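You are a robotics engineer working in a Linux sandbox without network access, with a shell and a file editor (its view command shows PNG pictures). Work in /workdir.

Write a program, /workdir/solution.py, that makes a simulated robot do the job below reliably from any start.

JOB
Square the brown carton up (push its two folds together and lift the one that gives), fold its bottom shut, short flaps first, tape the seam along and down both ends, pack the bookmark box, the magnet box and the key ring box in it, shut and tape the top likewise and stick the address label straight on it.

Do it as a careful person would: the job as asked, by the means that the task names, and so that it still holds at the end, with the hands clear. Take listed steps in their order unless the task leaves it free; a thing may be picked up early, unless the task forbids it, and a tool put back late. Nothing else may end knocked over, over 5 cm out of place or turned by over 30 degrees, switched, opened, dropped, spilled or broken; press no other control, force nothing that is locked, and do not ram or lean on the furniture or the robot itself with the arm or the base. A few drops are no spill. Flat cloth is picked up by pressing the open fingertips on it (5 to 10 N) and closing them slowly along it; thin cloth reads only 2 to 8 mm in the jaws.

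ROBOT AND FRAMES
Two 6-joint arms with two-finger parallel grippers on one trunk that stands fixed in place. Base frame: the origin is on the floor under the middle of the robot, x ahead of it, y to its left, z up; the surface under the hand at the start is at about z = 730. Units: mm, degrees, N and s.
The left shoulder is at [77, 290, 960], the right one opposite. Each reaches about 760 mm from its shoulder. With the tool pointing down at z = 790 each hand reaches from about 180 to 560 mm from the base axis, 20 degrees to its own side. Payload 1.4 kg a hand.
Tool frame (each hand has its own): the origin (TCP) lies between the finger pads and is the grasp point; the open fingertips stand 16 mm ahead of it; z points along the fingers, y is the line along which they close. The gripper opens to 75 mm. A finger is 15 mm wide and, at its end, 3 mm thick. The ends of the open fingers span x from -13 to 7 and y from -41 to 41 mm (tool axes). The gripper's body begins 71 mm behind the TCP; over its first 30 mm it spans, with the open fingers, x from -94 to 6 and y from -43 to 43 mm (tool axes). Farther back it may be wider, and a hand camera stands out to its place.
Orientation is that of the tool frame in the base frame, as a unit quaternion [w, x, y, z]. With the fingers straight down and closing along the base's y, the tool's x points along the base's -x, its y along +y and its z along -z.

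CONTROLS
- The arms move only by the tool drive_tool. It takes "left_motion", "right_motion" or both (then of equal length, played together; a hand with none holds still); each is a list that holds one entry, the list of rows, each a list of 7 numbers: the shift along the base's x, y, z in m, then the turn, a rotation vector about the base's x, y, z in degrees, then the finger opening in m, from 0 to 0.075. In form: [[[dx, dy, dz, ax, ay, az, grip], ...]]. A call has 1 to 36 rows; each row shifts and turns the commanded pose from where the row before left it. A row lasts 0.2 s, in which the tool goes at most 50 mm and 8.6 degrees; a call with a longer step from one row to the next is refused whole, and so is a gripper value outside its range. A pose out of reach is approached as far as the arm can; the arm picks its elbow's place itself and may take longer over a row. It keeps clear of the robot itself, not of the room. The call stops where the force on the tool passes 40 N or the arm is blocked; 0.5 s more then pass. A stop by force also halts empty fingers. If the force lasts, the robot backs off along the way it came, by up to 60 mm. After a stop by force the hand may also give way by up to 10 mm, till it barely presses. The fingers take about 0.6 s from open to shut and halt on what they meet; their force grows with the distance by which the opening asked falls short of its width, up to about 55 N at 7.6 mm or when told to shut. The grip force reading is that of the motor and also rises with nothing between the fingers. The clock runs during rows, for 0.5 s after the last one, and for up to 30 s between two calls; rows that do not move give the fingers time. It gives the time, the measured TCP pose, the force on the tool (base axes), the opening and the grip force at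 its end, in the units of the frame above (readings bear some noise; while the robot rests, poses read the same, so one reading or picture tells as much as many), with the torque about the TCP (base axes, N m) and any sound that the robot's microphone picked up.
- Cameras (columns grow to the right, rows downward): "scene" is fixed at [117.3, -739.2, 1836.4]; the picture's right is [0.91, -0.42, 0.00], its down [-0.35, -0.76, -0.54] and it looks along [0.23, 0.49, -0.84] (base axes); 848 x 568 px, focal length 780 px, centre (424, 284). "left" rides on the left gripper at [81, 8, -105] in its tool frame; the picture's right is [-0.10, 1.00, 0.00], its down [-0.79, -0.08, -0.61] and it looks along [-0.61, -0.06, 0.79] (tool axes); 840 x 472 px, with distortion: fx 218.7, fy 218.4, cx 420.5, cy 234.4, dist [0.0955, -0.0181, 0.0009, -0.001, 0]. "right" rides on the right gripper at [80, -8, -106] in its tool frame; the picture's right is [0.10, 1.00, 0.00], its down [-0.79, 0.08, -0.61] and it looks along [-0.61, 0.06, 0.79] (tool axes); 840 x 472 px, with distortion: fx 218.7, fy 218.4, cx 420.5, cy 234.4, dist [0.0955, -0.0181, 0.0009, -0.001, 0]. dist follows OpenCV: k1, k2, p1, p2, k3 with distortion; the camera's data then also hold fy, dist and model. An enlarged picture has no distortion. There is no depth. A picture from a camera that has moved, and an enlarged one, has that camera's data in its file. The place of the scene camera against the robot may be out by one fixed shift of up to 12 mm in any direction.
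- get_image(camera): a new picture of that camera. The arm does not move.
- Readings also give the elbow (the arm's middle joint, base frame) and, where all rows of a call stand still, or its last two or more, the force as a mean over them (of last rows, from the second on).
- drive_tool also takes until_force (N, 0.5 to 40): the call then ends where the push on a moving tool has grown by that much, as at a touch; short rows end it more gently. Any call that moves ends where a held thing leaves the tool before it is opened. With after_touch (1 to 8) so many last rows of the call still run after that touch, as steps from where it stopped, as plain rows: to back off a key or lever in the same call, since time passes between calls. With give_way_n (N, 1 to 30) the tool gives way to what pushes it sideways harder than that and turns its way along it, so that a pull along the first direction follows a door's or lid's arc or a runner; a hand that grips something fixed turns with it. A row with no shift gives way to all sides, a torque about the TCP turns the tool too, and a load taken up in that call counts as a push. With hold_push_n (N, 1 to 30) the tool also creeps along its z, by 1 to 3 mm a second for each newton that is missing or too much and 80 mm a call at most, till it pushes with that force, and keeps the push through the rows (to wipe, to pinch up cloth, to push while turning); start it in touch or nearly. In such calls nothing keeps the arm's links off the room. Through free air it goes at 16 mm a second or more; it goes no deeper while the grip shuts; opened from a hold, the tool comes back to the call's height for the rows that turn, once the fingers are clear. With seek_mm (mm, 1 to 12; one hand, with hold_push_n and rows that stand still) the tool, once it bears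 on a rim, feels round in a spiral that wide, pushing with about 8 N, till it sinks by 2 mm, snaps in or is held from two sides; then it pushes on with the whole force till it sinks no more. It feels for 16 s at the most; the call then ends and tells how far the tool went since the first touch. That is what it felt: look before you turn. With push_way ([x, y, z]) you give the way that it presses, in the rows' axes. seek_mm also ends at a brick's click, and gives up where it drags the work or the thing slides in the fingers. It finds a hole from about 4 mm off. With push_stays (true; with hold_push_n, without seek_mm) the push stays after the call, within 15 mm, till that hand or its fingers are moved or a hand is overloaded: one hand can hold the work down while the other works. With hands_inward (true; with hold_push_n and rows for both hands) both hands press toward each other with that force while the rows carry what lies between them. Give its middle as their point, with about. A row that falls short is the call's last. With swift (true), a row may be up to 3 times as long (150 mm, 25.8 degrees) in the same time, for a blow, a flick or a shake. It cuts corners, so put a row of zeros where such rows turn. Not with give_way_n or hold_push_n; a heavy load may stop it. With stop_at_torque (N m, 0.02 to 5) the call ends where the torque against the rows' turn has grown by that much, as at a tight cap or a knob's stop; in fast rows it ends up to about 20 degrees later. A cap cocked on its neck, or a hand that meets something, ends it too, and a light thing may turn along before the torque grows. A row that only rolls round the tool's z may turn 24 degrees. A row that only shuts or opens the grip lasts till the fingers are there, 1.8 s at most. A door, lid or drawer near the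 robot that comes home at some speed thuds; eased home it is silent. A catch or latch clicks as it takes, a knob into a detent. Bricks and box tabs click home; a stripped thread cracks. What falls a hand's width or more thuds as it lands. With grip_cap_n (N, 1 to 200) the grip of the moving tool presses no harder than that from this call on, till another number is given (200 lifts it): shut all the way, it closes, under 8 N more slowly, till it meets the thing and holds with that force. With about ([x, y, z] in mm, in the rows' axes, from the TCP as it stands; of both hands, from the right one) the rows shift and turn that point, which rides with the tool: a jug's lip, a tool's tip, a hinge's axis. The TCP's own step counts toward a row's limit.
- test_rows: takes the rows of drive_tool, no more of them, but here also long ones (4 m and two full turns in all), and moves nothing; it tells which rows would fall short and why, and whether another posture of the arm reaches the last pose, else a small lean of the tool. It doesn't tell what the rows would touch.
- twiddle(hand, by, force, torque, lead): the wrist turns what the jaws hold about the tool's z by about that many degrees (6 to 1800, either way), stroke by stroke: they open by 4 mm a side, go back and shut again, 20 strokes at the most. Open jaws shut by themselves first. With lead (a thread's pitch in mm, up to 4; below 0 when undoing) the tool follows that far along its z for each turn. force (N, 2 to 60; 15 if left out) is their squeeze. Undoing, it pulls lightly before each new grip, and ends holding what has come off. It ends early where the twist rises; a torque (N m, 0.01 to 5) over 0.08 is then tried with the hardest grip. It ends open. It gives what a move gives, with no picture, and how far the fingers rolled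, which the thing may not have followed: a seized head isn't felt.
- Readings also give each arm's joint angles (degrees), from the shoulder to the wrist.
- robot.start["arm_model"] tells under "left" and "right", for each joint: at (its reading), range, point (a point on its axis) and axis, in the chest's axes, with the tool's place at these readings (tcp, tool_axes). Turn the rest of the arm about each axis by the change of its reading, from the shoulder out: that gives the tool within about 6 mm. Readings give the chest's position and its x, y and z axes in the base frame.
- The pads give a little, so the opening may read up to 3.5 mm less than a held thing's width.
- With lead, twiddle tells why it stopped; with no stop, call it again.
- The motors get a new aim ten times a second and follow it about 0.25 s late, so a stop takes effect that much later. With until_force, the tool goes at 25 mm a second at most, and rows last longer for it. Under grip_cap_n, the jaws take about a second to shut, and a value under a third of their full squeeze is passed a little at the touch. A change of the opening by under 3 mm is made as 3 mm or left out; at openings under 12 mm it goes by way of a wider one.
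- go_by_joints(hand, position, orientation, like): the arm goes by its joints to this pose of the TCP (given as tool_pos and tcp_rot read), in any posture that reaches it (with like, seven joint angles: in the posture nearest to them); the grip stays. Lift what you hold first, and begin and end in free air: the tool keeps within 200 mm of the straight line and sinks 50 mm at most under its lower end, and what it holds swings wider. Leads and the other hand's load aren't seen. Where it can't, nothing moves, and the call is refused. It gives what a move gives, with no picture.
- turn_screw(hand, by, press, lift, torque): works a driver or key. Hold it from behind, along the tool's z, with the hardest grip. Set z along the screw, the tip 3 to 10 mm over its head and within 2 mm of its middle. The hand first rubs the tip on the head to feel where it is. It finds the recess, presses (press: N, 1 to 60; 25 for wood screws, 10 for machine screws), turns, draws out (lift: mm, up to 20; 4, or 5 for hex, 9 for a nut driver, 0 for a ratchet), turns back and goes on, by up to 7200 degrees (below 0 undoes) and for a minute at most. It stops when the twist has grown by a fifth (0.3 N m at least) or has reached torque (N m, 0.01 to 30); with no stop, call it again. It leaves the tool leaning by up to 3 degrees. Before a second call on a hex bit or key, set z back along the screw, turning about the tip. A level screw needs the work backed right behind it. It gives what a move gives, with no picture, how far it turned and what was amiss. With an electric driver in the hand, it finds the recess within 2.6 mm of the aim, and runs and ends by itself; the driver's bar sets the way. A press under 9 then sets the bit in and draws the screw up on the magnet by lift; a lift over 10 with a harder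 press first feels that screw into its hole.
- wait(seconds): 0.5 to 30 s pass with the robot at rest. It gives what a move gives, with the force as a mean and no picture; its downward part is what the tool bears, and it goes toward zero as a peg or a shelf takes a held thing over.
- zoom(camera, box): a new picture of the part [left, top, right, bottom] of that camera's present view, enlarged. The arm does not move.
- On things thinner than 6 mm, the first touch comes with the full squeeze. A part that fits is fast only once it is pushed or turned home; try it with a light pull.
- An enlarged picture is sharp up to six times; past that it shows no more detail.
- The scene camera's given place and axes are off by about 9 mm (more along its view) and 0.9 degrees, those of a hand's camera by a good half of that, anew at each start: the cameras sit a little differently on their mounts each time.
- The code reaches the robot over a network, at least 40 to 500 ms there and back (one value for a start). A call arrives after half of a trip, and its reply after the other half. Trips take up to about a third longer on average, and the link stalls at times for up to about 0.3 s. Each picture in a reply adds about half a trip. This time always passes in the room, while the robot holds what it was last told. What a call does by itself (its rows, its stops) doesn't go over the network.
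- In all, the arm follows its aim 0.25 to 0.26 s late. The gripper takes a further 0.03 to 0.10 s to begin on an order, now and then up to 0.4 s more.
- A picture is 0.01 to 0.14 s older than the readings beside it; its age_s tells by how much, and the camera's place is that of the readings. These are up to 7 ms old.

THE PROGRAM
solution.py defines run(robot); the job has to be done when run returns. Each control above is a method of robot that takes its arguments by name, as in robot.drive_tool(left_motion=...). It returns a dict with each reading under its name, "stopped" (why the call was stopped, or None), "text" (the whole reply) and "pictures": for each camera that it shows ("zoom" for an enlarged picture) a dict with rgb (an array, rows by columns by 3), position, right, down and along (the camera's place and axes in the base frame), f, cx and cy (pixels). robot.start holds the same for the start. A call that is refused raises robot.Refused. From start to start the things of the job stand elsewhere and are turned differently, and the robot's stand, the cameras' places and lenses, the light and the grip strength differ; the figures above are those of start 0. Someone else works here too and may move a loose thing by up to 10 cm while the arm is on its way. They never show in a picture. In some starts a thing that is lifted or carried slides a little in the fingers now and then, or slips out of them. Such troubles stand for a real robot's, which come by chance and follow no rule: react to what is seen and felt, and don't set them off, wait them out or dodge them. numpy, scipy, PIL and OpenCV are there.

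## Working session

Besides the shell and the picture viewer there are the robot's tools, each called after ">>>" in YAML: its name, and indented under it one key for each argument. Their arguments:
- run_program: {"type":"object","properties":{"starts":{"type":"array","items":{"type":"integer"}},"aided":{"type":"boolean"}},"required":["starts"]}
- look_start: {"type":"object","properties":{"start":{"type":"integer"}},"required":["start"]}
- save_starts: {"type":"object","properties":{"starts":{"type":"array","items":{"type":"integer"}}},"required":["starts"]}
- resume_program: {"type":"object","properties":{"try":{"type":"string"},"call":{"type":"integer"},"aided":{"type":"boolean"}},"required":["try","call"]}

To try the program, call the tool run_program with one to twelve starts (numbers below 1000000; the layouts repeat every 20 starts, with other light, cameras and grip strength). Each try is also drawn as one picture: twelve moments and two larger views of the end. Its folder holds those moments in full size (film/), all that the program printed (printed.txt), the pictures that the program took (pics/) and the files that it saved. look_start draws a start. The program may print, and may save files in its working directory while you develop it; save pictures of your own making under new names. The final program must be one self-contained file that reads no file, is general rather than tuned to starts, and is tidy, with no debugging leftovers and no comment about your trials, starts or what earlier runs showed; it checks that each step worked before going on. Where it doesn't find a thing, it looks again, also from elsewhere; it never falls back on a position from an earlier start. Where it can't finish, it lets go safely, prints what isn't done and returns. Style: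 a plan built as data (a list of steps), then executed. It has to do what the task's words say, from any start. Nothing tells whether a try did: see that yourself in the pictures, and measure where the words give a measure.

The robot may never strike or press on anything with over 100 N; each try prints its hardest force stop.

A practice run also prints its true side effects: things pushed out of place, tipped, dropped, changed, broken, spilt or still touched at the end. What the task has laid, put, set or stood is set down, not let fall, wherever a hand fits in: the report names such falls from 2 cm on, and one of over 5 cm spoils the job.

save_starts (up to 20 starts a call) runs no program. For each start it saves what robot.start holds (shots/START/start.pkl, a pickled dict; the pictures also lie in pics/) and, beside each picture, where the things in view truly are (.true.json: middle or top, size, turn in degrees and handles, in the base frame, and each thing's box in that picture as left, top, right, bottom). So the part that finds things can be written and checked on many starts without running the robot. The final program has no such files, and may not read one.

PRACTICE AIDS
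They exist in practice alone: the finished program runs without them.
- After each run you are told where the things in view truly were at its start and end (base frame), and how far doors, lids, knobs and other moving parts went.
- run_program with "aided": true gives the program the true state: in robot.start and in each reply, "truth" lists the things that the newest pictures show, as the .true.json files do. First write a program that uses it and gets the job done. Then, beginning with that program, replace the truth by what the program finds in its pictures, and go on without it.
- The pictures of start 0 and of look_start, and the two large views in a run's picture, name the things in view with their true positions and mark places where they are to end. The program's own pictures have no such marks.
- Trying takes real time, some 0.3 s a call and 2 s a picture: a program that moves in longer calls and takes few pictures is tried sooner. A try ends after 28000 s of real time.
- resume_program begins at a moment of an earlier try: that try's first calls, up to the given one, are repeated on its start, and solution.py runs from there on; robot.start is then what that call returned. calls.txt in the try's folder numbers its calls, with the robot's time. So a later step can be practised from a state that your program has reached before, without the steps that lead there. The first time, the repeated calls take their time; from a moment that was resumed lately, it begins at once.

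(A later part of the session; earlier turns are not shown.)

```bash
cd /workdir/dev; cat ed.py; python3 - <<'E'
from ed import *
sub('i','''def long_pinch(carton, side, angle, grip=0.0):''','''def long_pinch(carton, side, angle, grip=0.0, lift=0.0):''')
sub('i','''carton.on_flap(side, angle, 58, 88 * sign), carton''','''carton.on_flap(side, angle, 58, 88 * sign, lift), carton''')
sub('i','''return 66 if carton.under < 45 else 60''','''return 70 if carton.under < 45 else 62''')
sub('i','''def far_press(carton, angle, lift):
    return tip_at(carton.on_flap("far", angle, 47, -45, lift), carton.rotation @ ry(-18) @ leaning(-90))
''','''def far_press(carton, angle, lift, force=0.0):
    """The right fingertips on the far flap, near its right end, which leaves room for the left hand."""
    c, s = cos_sin(angle)
    rotation = carton.rotation @ ry(-np.interp(angle, (70, 90), (22, 14))) @ leaning(-90)
    return tip_at(carton.on_flap("far", angle, 56, -80, lift), rotation).pushing(carton.rotation @ (-force * c, 0, -force * s))
''')
sub('i','''far_press(carton, peak, 5).up(70), far_press(carton, 90, 2)]''','''far_press(carton, peak, 5).up(65), far_press(carton, 90, 2)]''')
sub('i','''RIGHT: far_press(carton, peak, 5).up(70)},
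             {RIGHT: far_press(carton, peak, 5).up(10)}, loose=True)
    rig.move({RIGHT: far_press(carton, peak, -2)}, speed=5, loose=True)
    leave_long(job, 26.0)
''','''RIGHT: far_press(carton, peak, 5).up(65)},
             {RIGHT: far_press(carton, peak, 5).up(10)}, loose=True)
    rig.move({RIGHT: far_press(carton, peak, 2)}, {RIGHT: far_press(carton, peak, 2, 4)}, speed=5, loose=True)
    rig.grip([LEFT], 22.0)
    opened = [long_pinch(place, "far", peak, 22 + 2 * lift, lift) for lift in (5, 10)]
    rig.move(*({LEFT: aim} for aim in (*opened, opened[-1].back(50))), loose=True)
''')
sub('i','''    rig.move(*({RIGHT: far_press(carton, angle, 0)} for angle in np.linspace(carton.flap("far"), 90, 4)[1:3]),
             {RIGHT: far_press(carton, 90, 2).pushing(-11 * UP)}, speed=8)
''','''    way = [far_press(carton, angle, 2, np.interp(angle, (55, 68, 90), (0, 4, 7))) for angle in np.linspace(carton.flap("far"), 90, 5)]
    rig.move(*({RIGHT: aim} for aim in (*way[1:], far_press(carton, 90, 2, 12))), speed=8)
''')
sub('l','29 - berth.along','22 - berth.along')
sub('j','''UP_THE_END = [Stop(-128, -42, 2, RIGHT_END), *(Stop(-125, height, 2, RIGHT_END, 4.5) for height in (-42, -24, -6)),
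              Stop(-124, 7, 2, RIGHT_END, 1), Stop(-120, 17, 4, RIGHT_END), Stop(-108, 17, 8)]
LANDINGS = (-97, -88, -78)
FIRST_HALF = [Stop(along, 11.5, 10, TOP, 7) for along in (-72, -45, -15, 15)]
''','''UP_THE_END = [Stop(-128, -42, 2, RIGHT_END), *(Stop(-125, height, 2, RIGHT_END, 4) for height in (-42, -28, -14))]
FIRST_HALF = [Stop(along, 11.5, 10, TOP, 7) for along in (-78, -45, -15, 15)]
''')
sub('j','''def land(job):
    """Sets the roller down on the top, as near to the right end as it stays there."""
    arm = job.rig[RIGHT]
    for along in LANDINGS:
        roll(job, [Stop(along, 17, 10), Stop(along, 11.5, 10, TOP, 6)])
        if arm.here().point[2] > arm.aim.point[2] - 7:
            return
        roll(job, [Stop(along - 12, 19, 10, RIGHT_END)])
    raise Trouble("the tape gun's roller finds no top to bear on")
''','''def climb(job):
    """Raises the roller, which bears on the right end, until it rolls over the edge onto the top."""
    arm = job.rig[RIGHT]
    for height in range(0, 26, 5):
        job.rig.move({RIGHT: roller_aim(arm.cargo, job.carton, Stop(-125, height, 2, RIGHT_END, 3.5))}, speed=3)
        if (arm.here().point - arm.aim.point) @ job.carton.rotation[:, 1] > 14:
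            return
    raise Trouble("the tape gun's roller does not get over the edge")
''')
sub('j','    land(job)\n','    climb(job)\n')
s=open('dry3.py').read().replace("mod.land=lambda job:_roll(job,[Stop(-97,17,10)])","mod.climb=lambda job:_roll(job,[Stop(-125,15,2,RIGHT_END,3.5)])"); open('dry3.py','w').write(s)
s=open('hook.py').read()
s=s.replace("p, R = RIG[0][h].pose(q + RIG[0][h].model.error(q)); return p + R @ TIP","""p, R = RIG[0][h].pose(q + RIG[0][h].model.error(q))
                if h == RIGHT and names[1:] and names[1].split(':')[0] in ('roll', 'climb'): c = RIG[0].things[CARTON]; return (p + R @ RIG[0][h].cargo.at(*GUN_ROLLER) - c.at(0, 0, 52.7)) @ c.rotation
                return p + R @ TIP""")
open('hook.py','w').write(s)
E
cat ../fin/k_turn.py ../fin/m_label.py; sed -n 215,260p ../fin/e_find.py
```

```text
import os
def sub(f,a,b):
    f=f if '/' in f else '/workdir/fin/'+[n for n in sorted(os.listdir('/workdir/fin')) if n.startswith(f)][0]
    s=open(f).read(); assert s.count(a)==1,(f,s.count(a),a); open(f,'w').write(s.replace(a,b))


# ---------------------------------------------------------------- turning the carton over

def best_tool(job, usual, moments, floor=-math.inf, enough=12):
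    """Of the tool orientations round a usual heading, tilt and roll: the one that suits the moments, and the margin."""
    tools = (leaning(*np.add(usual, change)) for change in nearest_first(both_ways(20, 2), both_ways(10, 1), both_ways(30, 1)))
    return best(tools, lambda tool, low: job.rig.ease(moments(tool), [CARTON], max(low, floor)), enough)


def steering_tip(carton, hand, tool, off=0, along=70):
    """The fingertips on a long wall: off its middle they turn the carton to the left."""
    return tip_at(carton.at(SIDE[hand] * (86.4 + off), SIDE[hand] * along, 15), tool)


def steering_tools(job, target, floor=-math.inf):
    def moments(hand, tool):
        return [{hand: steering_tip(job.carton, hand, tool, 25).up(60)},
                *({hand: steering_tip(place, hand, tool, 0, along), "at": place} for place, along in
                  ((job.carton, 70), (turned, 70), (turned, 0), (target, 0)))]
    turned = job.carton.placed(job.carton.centre, target.yaw)
    return {hand: best_tool(job, usual, partial(moments, hand), floor) for hand, usual in ((LEFT, (-100, 50, -150)), (RIGHT, (80, 40, 150)))}


def steer(job, target):
    """Turns the upright carton between two fingertips, then slides it between them."""
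    rig, tools = job.rig, steering_tools(job, target)

    def tips(place, off=0, up=0, along=70):
        return {hand: steering_tip(place, hand, tools[hand][0], off, along).up(up) for hand in HANDS}

    job.approach(CARTON, tips(job.carton, 25, 60))
    rig.move(tips(job.carton, 25))
    rig.settle(*HANDS)
    turned = job.carton.placed(job.carton.centre, target.yaw)
    rig.move(*(tips(place) for place in [job.carton, *between(job.carton, turned, 4)]), speed=8)
    rig.move(tips(turned, 14), tips(turned, 14, 0, 0), speed=15)
    rig.move(tips(turned, -7, 0, 0), tips(target, -7, 0, 0), tips(target, 4, 0, 0), speed=8)
    job.carton = target
    rig.move(tips(target, 25, 0, 0), tips(target, 25, 60, 0))
    if not job.glance(CARTON, HANDS, spans={"x": 21, "y": 21, "yaw": 12}):
        job.find(CARTON, RIGHT)


def tipped(carton, angle):
    """The carton, standing on its flaps, tipped about the lower edge of the near one."""
    rotation = carton.rotation @ ry(-angle)
    return replace(carton, centre=carton.at(-83.4, 0, -131) + rotation @ (83.4, 0, 131), rotation=rotation)


def lying(carton):
    """The carton once it has been tipped onto its near wall, with its open end as the one to be worked on."""
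    return Carton(tipped(carton, 90).centre, rz(carton.yaw + 180) @ ry(-90), under=90.0).resting()


def tipping_push(carton, tool, angle, off=0):
    return tip_at(tipped(carton, angle).at(86.4 + off, 0, 37), tool)


def foot_stop(carton, tool, off=0):
    return tip_at(carton.at(-88.4 - off, 0, -123), tool)


def receiver(carton, angle, back=0):
    """The right fingers under the upper edge of the near wall."""
    rotation = sideways(carton.yaw - 15, np.interp(angle, (70, 85), (15, 30)), 1)
    point = tipped(carton, angle).at(-83.4, 0, 53) + (22 - back) * rotation[:, 2] - 6 * UP
    return tip_at(at_height(point, max(point[2], TABLE_Z + 7)), rotation)


def tipping_tools(job, carton, floor=-math.inf):
    def pushes(tool):
        return [{LEFT: tipping_push(carton, tool, angle), "at": tipped(carton, angle)} for angle in (0, 20, 40)]

    def stops(tool):
        return [{RIGHT: foot_stop(carton, tool), "at": tipped(carton, 20)}, {RIGHT: foot_stop(carton, tool, 40).up(60)}]

    return {LEFT: best_tool(job, (-80, 50, -90), pushes, floor), RIGHT: best_tool(job, (60, 60, 90), stops, floor)}


def packing_stands(carton):
    spots = nearest_first(both_ways(20, 2), both_ways(20, 2), both_ways(10, 1))
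    upright = Carton(vec(0, 0, 0), np.eye(3), under=carton.under).resting()
    return [upright.placed(vec(400 + x, -200 + y, 0), yaw - 165) for x, y, yaw in spots]


def second_raisings(job, carton, count=12):
    stands = [stand for stand in packing_stands(carton) if job.space(stand, CARTON) > 25][:count]
    pinches = nearest_first((-30, 0, -60), (30, 45, 15), (20, 28, 35))
    return (raising(carton, stand, along, skew, dip, -1) for stand in stands for along, skew, dip in pinches)


def turning_ease(job, carton, floor):
    moments = [{RIGHT: receiver(carton, angle, back)} for angle, back in ((44, 40), (44, 0), (70, 0), (85, 0), (85, 45))]
    least = carton_ease(job, moments, [tipped(carton, angle) for angle in (0, 45, 90)], floor)
    for tools in (tipping_tools, steering_tools):
        if least > floor:
            least = min(least, *(margin for _, margin in tools(job, carton, floor).values()))
    if least > floor:
        ways = second_raisings(job, lying(carton), 1)
        least = min(least, best(ways, lambda way, low: raising_ease(job, way, max(low, floor)), least)[1])
    return least


def set_sideways(job):
    """Turns the carton until it can be tipped to the right."""
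    job.find(CARTON, RIGHT)
    spots = nearest_first(both_ways(15, 2), both_ways(20, 2), both_ways(6, 1))
    target = choose((job.carton.placed(vec(400 + x, -50 + y, 0), 78 + yaw) for x, y, yaw in spots),
                    partial(turning_ease, job), "turn the carton over", enough=10, least=-2)
    for _ in range(3):
        if abs(wrap(job.carton.yaw - target.yaw)) < 7 and norm(job.carton.centre - target.centre) < 25:
            return
        steer(job, target)


def tip_over(job):
    """Tips the carton with the left hand and lowers it onto its side with the right."""
    rig = job.rig
    (push_tool, _), (stop_tool, _) = tipping_tools(job, job.carton).values()
    job.approach(CARTON, {LEFT: tipping_push(job.carton, push_tool, 0, 25), RIGHT: foot_stop(job.carton, stop_tool, 40).up(60)})
    carton = job.carton
    push, stop = partial(tipping_push, carton, push_tool), partial(foot_stop, carton, stop_tool)
    rig.move({LEFT: push(0, 20), RIGHT: stop(20).up(6)})
    rig.settle(*HANDS)
    rig.move({RIGHT: stop()}, speed=8)
    rig.move(*({LEFT: push(angle)} for angle in range(0, 21, 5)), speed=6)
    rig.move({RIGHT: stop(20).back(70)}, {RIGHT: receiver(carton, 44, 40)})
    rig.settle(RIGHT)
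    rig.move({RIGHT: receiver(carton, 44)}, speed=15)
    rig.move(*({LEFT: push(angle)} for angle in range(25, 41, 5)), speed=6)
    rig.move({LEFT: push(40, 30)})
    rig.move(*({RIGHT: receiver(carton, angle)} for angle in range(50, 86, 5)), speed=8)
    rig.move({RIGHT: receiver(carton, 85, 45)}, speed=5)
    job.carton = lying(carton)
    rig.move({RIGHT: rig[RIGHT].aim.up(100)})
    job.find(CARTON, LEFT, SIDES, {"x": 21, "y": 21, "yaw": 12})


def stand_on_bottom(job):
    if not job.carton.upright:
        raise_carton(job, LEFT, partial(second_raisings, job))
        job.carton = job.carton.turned_about()
    job.park(LEFT)
    job.find(CARTON, RIGHT, SIDES, {"x": 21, "y": 21, "yaw": 12})


# ---------------------------------------------------------------- the label

LABEL_PINCH = vec(-3, 0, 16)  # in the tool frame
LABEL_ACROSS = 38  # from the seam to the label's middle
Hold = namedtuple("Hold", "skew dip side")


def label_pinch(feeder, hold, depth):
    """The left fingers above and below the label's free end, so deep over it."""
    rotation = sideways(feeder.yaw + hold.skew, hold.dip, hold.side)
    point = feeder.at(20 - LABEL_HALF[0], 0, 0) + (depth - 20) * rz(feeder.yaw + hold.skew)[:, 0]
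    return tip_at(point, rotation, 26.0, LABEL_PINCH)


def label_lay(carton, hold, along, up):
    rotation = sideways(carton.yaw - 90 + hold.skew, hold.dip + 5, hold.side)
    return tip_at(carton.at(LABEL_ACROSS, along, 52.7 + up), rotation, 0.0, LABEL_PINCH)


def dab(carton, tool, along, up=0, across=0):
    return tip_at(carton.at(LABEL_ACROSS + across, along, 52.7 + up), tool)


def dabbing_tool(job, hold, floor=-math.inf):
    def moments(tool):
        return [{RIGHT: dab(job.carton, tool, -60, 70)}, {RIGHT: dab(job.carton, tool, 42, 0, 20)},
                {RIGHT: dab(job.carton, tool, -15), LEFT: label_lay(job.carton, hold, 37, 8)}]
    return best_tool(job, (job.carton.yaw + 30, 25, -30), moments, floor)


def peeling(feeder, hold):
    aim = label_pinch(feeder, hold, 20).gripping(0.0)
    return [aim.moved(feeder.rotation @ (-back, 0, up)) for back, up in ((20, 5), (60, 15), (100, 35), (125, 70))]


def label_hold(job, floor=-math.inf):
    """The way of holding the label that suits both the feeder and the carton, and the margin."""
    feeder, carton = job.things[FEEDER], job.carton

    def score(hold, low):
        taking = [label_pinch(feeder, hold, -35), label_pinch(feeder, hold, 20), *peeling(feeder, hold)]
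        least = job.rig.ease([{LEFT: aim} for aim in taking], [FEEDER], max(low, floor))
        if least > max(low, floor):
            laying = [label_lay(carton, hold, along, up) for along, up in ((28, 85), (37, 8), (82, 8), (150, 50))]
            least = min(least, 4 + job.rig.ease([{LEFT: aim, "at": carton} for aim in laying], [CARTON]))
        return least

    return best((Hold(*values) for values in nearest_first(both_ways(12, 3), (15, 22), (1, -1))), score, 12)


def make_way(job):
    """Slides the shut carton to where the label can be fetched and stuck on, unless it stands there."""
    job.find(FEEDER, LEFT)
    job.find(CARTON, RIGHT)

    def score(place, floor):
        if job.space(place, CARTON) < min(15, job.space(job.carton, CARTON)) or not slide_way(job, place):
            return -5
        with job.supposing(CARTON, place):
            hold, least = label_hold(job, floor)
            return min(least, dabbing_tool(job, hold, floor)[1]) if least > floor else least

    for _ in range(3):
        if score(job.carton, 5) > 5:
            return
        moves = nearest_first(both_ways(25, 3), range(0, -200, -25), both_ways(12, 3))
        drag(job, choose((job.carton.placed(job.carton.centre + (x, y, 0), job.carton.yaw + yaw) for x, y, yaw in moves),
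                         score, "fetch the label", enough=11.9))


def take_label(job):
    rig = job.rig
    job.park(RIGHT)
    hold = label_hold(job)[0]
    job.approach(FEEDER, {LEFT: label_pinch(job.things[FEEDER], hold, -35).up(25)})
    feeder = job.things[FEEDER]
    rig.move({LEFT: label_pinch(feeder, hold, -25)})
    rig.settle(LEFT)
    rig.move({LEFT: label_pinch(feeder, hold, 20)}, speed=10)
    rig.settle(LEFT)
    rig.grip([LEFT], 0.0)
    rig.move(*({LEFT: aim} for aim in peeling(feeder, hold)), speed=8)
    rig[LEFT].cargo = Label(vec(-3, 0, 16) + (0, 0, 37), np.column_stack([UP, (1, 0, 0), (0, 1, 0)]))
    return hold


def stick_label(job):
    rig = job.rig
    make_way(job)
    hold = take_label(job)
    tool = dabbing_tool(job, hold)[0]
    job.approach(CARTON, {LEFT: label_lay(job.carton, hold, 28, 85), RIGHT: dab(job.carton, tool, -60, 70)})
    carton = job.carton
    finger = partial(dab, carton, tool)
    for along, up in ((28, 55), (34, 30), (37, 8)):
        rig.move({LEFT: label_lay(carton, hold, along, up)}, speed=6)
        rig.settle(LEFT)
    rig.move({RIGHT: finger(-40, 25)})
    rig.settle(RIGHT)
    for along in (-40, -15):
        rig.move({RIGHT: finger(along, 12)}, {RIGHT: finger(along).pushing(-7 * UP)}, speed=4)
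    rig[LEFT].cargo = None
    rig.grip([LEFT], 14.0)
    rig.move({LEFT: label_lay(carton, hold, 82, 8).gripping(14.0)}, speed=5, loose=True)
    rig.move({LEFT: label_lay(carton, hold, 150, 50).gripping(14.0), RIGHT: finger(-15, 14)})
    for along, across in ((15, 0), (42, -20), (42, 20), (-42, 20), (-42, -20)):
        over = {RIGHT: finger(along, 14, across)}
        rig.move(over, speed=15)
        rig.move({RIGHT: finger(along, 0, across).pushing(-6 * UP)}, over, speed=5)
    rig.move({RIGHT: finger(-40, 80)})
    job.park(*HANDS)
    foot = middle - rotation @ ry(30)[:, 2] * (middle[2] - TABLE_Z) / cos_sin(30)[0]
    options = [Leaflet(foot + rotation @ (0, shift, 0), rotation) for shift in range(-140, 141, 8)]
    fits = [refine(leaflet, views, ROBOT_BODY, (), (4,)) for leaflet in options]
    return refine(max(fits, key=lambda fit: fit.match).thing, views, ROBOT_BODY, ("x", "y", "yaw"))


def find_table(views, others):
    rough = locate(Table(vec(220, 250, TABLE_Z), np.eye(3)), views[::2], others, {"x": 130, "y": 110})
    return refine(rough.thing, views, others, ("x", "y", "z", "yaw", "roll", "pitch"))


def likely_shapes(carton):
    """What may have become of the carton when it was left to itself."""
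    if not carton.upright:
        return [carton] if carton.under > 45 else [carton.sheared(shear) for shear in (FLAT_SHEAR, 14, 30, 46, 62, 80)]
    loose = carton.sprung()
    shapes = [carton] + [loose] * (loose.flaps != carton.flaps)
    if carton.under < 45 and carton.flap("far") < 25:
        shapes += [replace(loose, shear=shear).placed(carton.centre, carton.yaw + (carton.shear - shear) / 2)
                   for shear in (52, 64, 76, 88, 102) if abs(shear - carton.shear) > 6]
    return shapes


def find_carton(guesses, views, others):
    """Looks widely round the guesses, whatever the carton's shear and flaps may have become."""
    fits = [locate(shape, views, others, {"x": 112, "y": 112, "yaw": 30}, ["shear"]) for guess in guesses for shape in likely_shapes(guess)]
    carton = max(fits, key=worth).thing
    if carton.upright and not carton.taped:
        for side in HANDS if carton.flap("far") < 25 else ():
            carton = locate(carton.folded(**{side: 36}), views, others, {side: 42}).thing
        for side in ("far", "near"):
            carton = locate(carton, views, others, {side: 24}).thing
        fits.append(locate(carton, views, others, {**NEARBY, "shear": 12}, SIDES))
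    return max(fits, key=worth)


def find_flat_carton(views, others):
    carton = Carton(vec(400, -240, 0), ry(-90), FLAT_SHEAR).resting()
    return locate(carton, views, others, {"x": 170, "y": 190, "yaw": 50})
```

```bash
cd /workdir/dev; python3 - <<'E'
from ed import *
sub('f','''        self.holding = False  # whether the left hand keeps the long flaps down
''','''        self.holding = False  # whether the left hand keeps the long flaps down
        self.sealed = False  # whether one whole strip of tape lies over them
''')
sub('i','''    rig = job.rig
    if abs(job.carton.shear - 90) > 8:
''','''    rig, job.sealed = job.rig, False
    if abs(job.carton.shear - 90) > 8:
''')
sub('j','''    rig.brace(LEFT)
    roll(job, SET_ON + UP_THE_END)
''','''    rig.brace(LEFT)
    rig.heard.clear()
    roll(job, SET_ON + UP_THE_END)
''')
sub('j','''taped=True)
    roll(job, TEAR_OFF)


def tape(job):
    rig = job.rig
    if not job.carton.taped:
        if not job.holding:
            fold_longs(job)
''','''taped=True)
    job.sealed = "snap" not in rig.heard
    roll(job, TEAR_OFF)


def hold_flaps(job):
    """Brings the left hand back onto the long flaps, whether a faulty strip keeps them down or not."""
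    if not job.carton.taped:
        return fold_longs(job)
    job.approach(CARTON, {LEFT: near_press(job.carton, 90, 80)})
    job.rig.move({LEFT: near_press(job.carton, 90, 20)})
    job.rig.settle(LEFT)
    job.rig.move({LEFT: near_press(job.carton, 90, 4)}, {LEFT: near_press(job.carton, 90, 4, 12)}, speed=4)
    job.holding = True


def tape(job):
    rig = job.rig
    if not job.sealed:
        if not job.holding:
            hold_flaps(job)
''')
sub('j','''        job.carton = replace(job.carton, taped=False)
''','''        job.sealed = False
''')
s=open('hook.py').read().replace("dict(holding=False,","dict(holding=False, sealed=False,"); open('hook.py','w').write(s)
E
(V=1 python3 dry3.py 6 22 2 3 6 7 8 9 11 > /tmp/dA.txt 2>&1 &  V=1 python3 dry3.py 6 22 1 5 12 13 15 17 18 19 > /tmp/dB.txt 2>&1; wait); cat /tmp/dA.txt /tmp/dB.txt | sed -E 's/ (ftsf|stcu|mttg):[^ ]*//g' | cut -c1-200; ./T 089_start6 21 | cut -c1-120 | head -50
```

```text
2 ok 358c 82p 5s ttc:26@425,-100,46 ttco:16@400,-50,78 ttc:18@425,-100,51 ftl:15@400,-175,51 stc:48 stc:108
3 ok 348c 78p 5s ttc:20@410,-80,46 ttco:15@430,-50,72 ttc:16@410,-140,41
6 ok 349c 78p 6s ttc:19@395,-100,41 ttco:16@400,-70,78 ttc:18@380,-160,36
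7 ok 349c 78p 4s ttc:18@410,-100,46 ttco:16@400,-50,78 ttc:16@410,-100,46
8 ok 348c 78p 3s ttc:20@410,-100,46 ttco:16@400,-50,78 ttc:18@410,-100,46
9 ok 357c 82p 6s ttc:17@395,-100,41 ttco:15@370,-10,84 ttc:18@395,-140,41 ftl:19@395,-190,41 stc:23 stc:112
11 ok 349c 78p 4s ttc:20@410,-100,46 ttco:12@415,-30,84 ttc:17@425,-100,51
1 FAIL 10 Trouble('no room to turn the carton over') set_sideways:2759 choose:38 95c 20p 4s ttc:7@365,-100,36 ttco:-4@385,-30,78
5 FAIL 21 Trouble('no room to fetch the label') stick_label:2984 make_way:2962 choose:38 306c 72p 12s ttc:17@380,-120,36 ttco:8@415,-70,72 ttc:15@380,-160,36 ftl:1@355,-260,36(4s)
12 ok 348c 78p 4s ttc:20@410,-100,46 ttco:11@415,-30,84 ttc:17@410,-100,46
13 ok 348c 78p 4s ttc:22@410,-100,46 ttco:16@400,-50,78 ttc:20@410,-100,46
15 ok 334c 76p 4s ttc:19@410,-100,46 ttco:18@415,-30,84 ttc:16@410,-100,46
17 ok 358c 82p 6s ttc:16@410,-100,46 ttco:16@400,-50,78 ttc:18@425,-100,51 ftl:14@400,-200,51 stc:45 stc:88
18 ok 357c 82p 7s ttc:18@410,-100,46 ttco:9@370,-10,84 ttc:18@410,-100,46 ftl:14@410,-250,70 stc:90 stc:98
19 ok 334c 76p 4s ttc:22@425,-100,46 ttco:13@415,-30,84 ttc:21@425,-100,46
== 21 stick the label on
  see label p161 m1.00/384 [527,67,805] y-6 err[-2,1,0] -0.3 
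  see carton p162 m0.85/1360 [400,-116,783] y39 err[-2,-1,1]~1 sh92 fl[90,90,90,90] 
  see label p163 m1.00/348 [526,65,805] y-7 err[-3,-1,0] -0.5 
#859 take_label/m L[447,86,805] F[0,0,0] g26 
#861 take_label/m L[486,64,808] F[-2,-1,1] g26 
#863 take_label/g L[490,64,811] F[-1,2,3] g0 
#864 take_label/m L[364,78,873] F[1,-1,-2] g0 
  see carton p165 m0.55/1904 [397,-115,783] y39 err[-5,1,1]~1 sh92 fl[90,90,90,90] REJECTED
  see carton p166 m0.84/944 [399,-115,783] y39 err[-2,1,1]~1 sh92 fl[90,90,90,90] 
#875 stick_label/m L[407,-72,891] F[0,1,0] g0 
#878 stick_label/m L[403,-65,866] F[0,0,0] g0 
#879 stick_label/m L[402,-64,845] F[1,1,1] g0 
#882 stick_label/m R[456,-119,863] F[0,0,1] g0 
#885 stick_label/m R[449,-126,836] F[-3,-1,18] g0 d[-7,-4,-10] 
#886 stick_label/m R[434,-107,836] F[-2,-3,19] g0 d[-7,-4,-10] 
#887 stick_label/g L[400,-64,844] F[0,1,1] g14 
#888 stick_label/m L[372,-31,844] F[2,-1,0] g14 
#889 stick_label/m L[326,24,882] F[1,0,-1] g14 R[439,-103,848] F[2,1,-1] g0 
#890 stick_label/m R[419,-80,849] F[0,1,0] g0 
#891 stick_label/m R[420,-79,849] F[1,0,0] g0 
#892 stick_label/m R[387,-71,848] F[2,0,1] g0 
#893 stick_label/m R[388,-71,848] F[0,0,-1] g0 
#894 stick_label/m R[420,-46,851] F[-1,-2,0] g0 
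#895 stick_label/m R[419,-46,849] F[1,0,-1] g0 
#896 stick_label/m R[473,-111,850] F[-2,-1,0] g0 
#897 stick_label/m R[471,-110,847] F[-1,-1,-2] g0 
#898 stick_label/m R[440,-137,848] F[2,0,0] g0 
#899 stick_label/m R[441,-137,849] F[-2,-1,-1] g0 
#900 stick_label/m R[455,-121,917] F[-2,-1,0] g0 
== 21 done call 903 cpu 3
```

```bash
cd /workdir/dev; ./bld tries=3; df -h /workdir | tail -1; du -sh /workdir/runs
```

```text
/dev/vda        252G  1.9G   80G   3% /
224M	/workdir/runs
```

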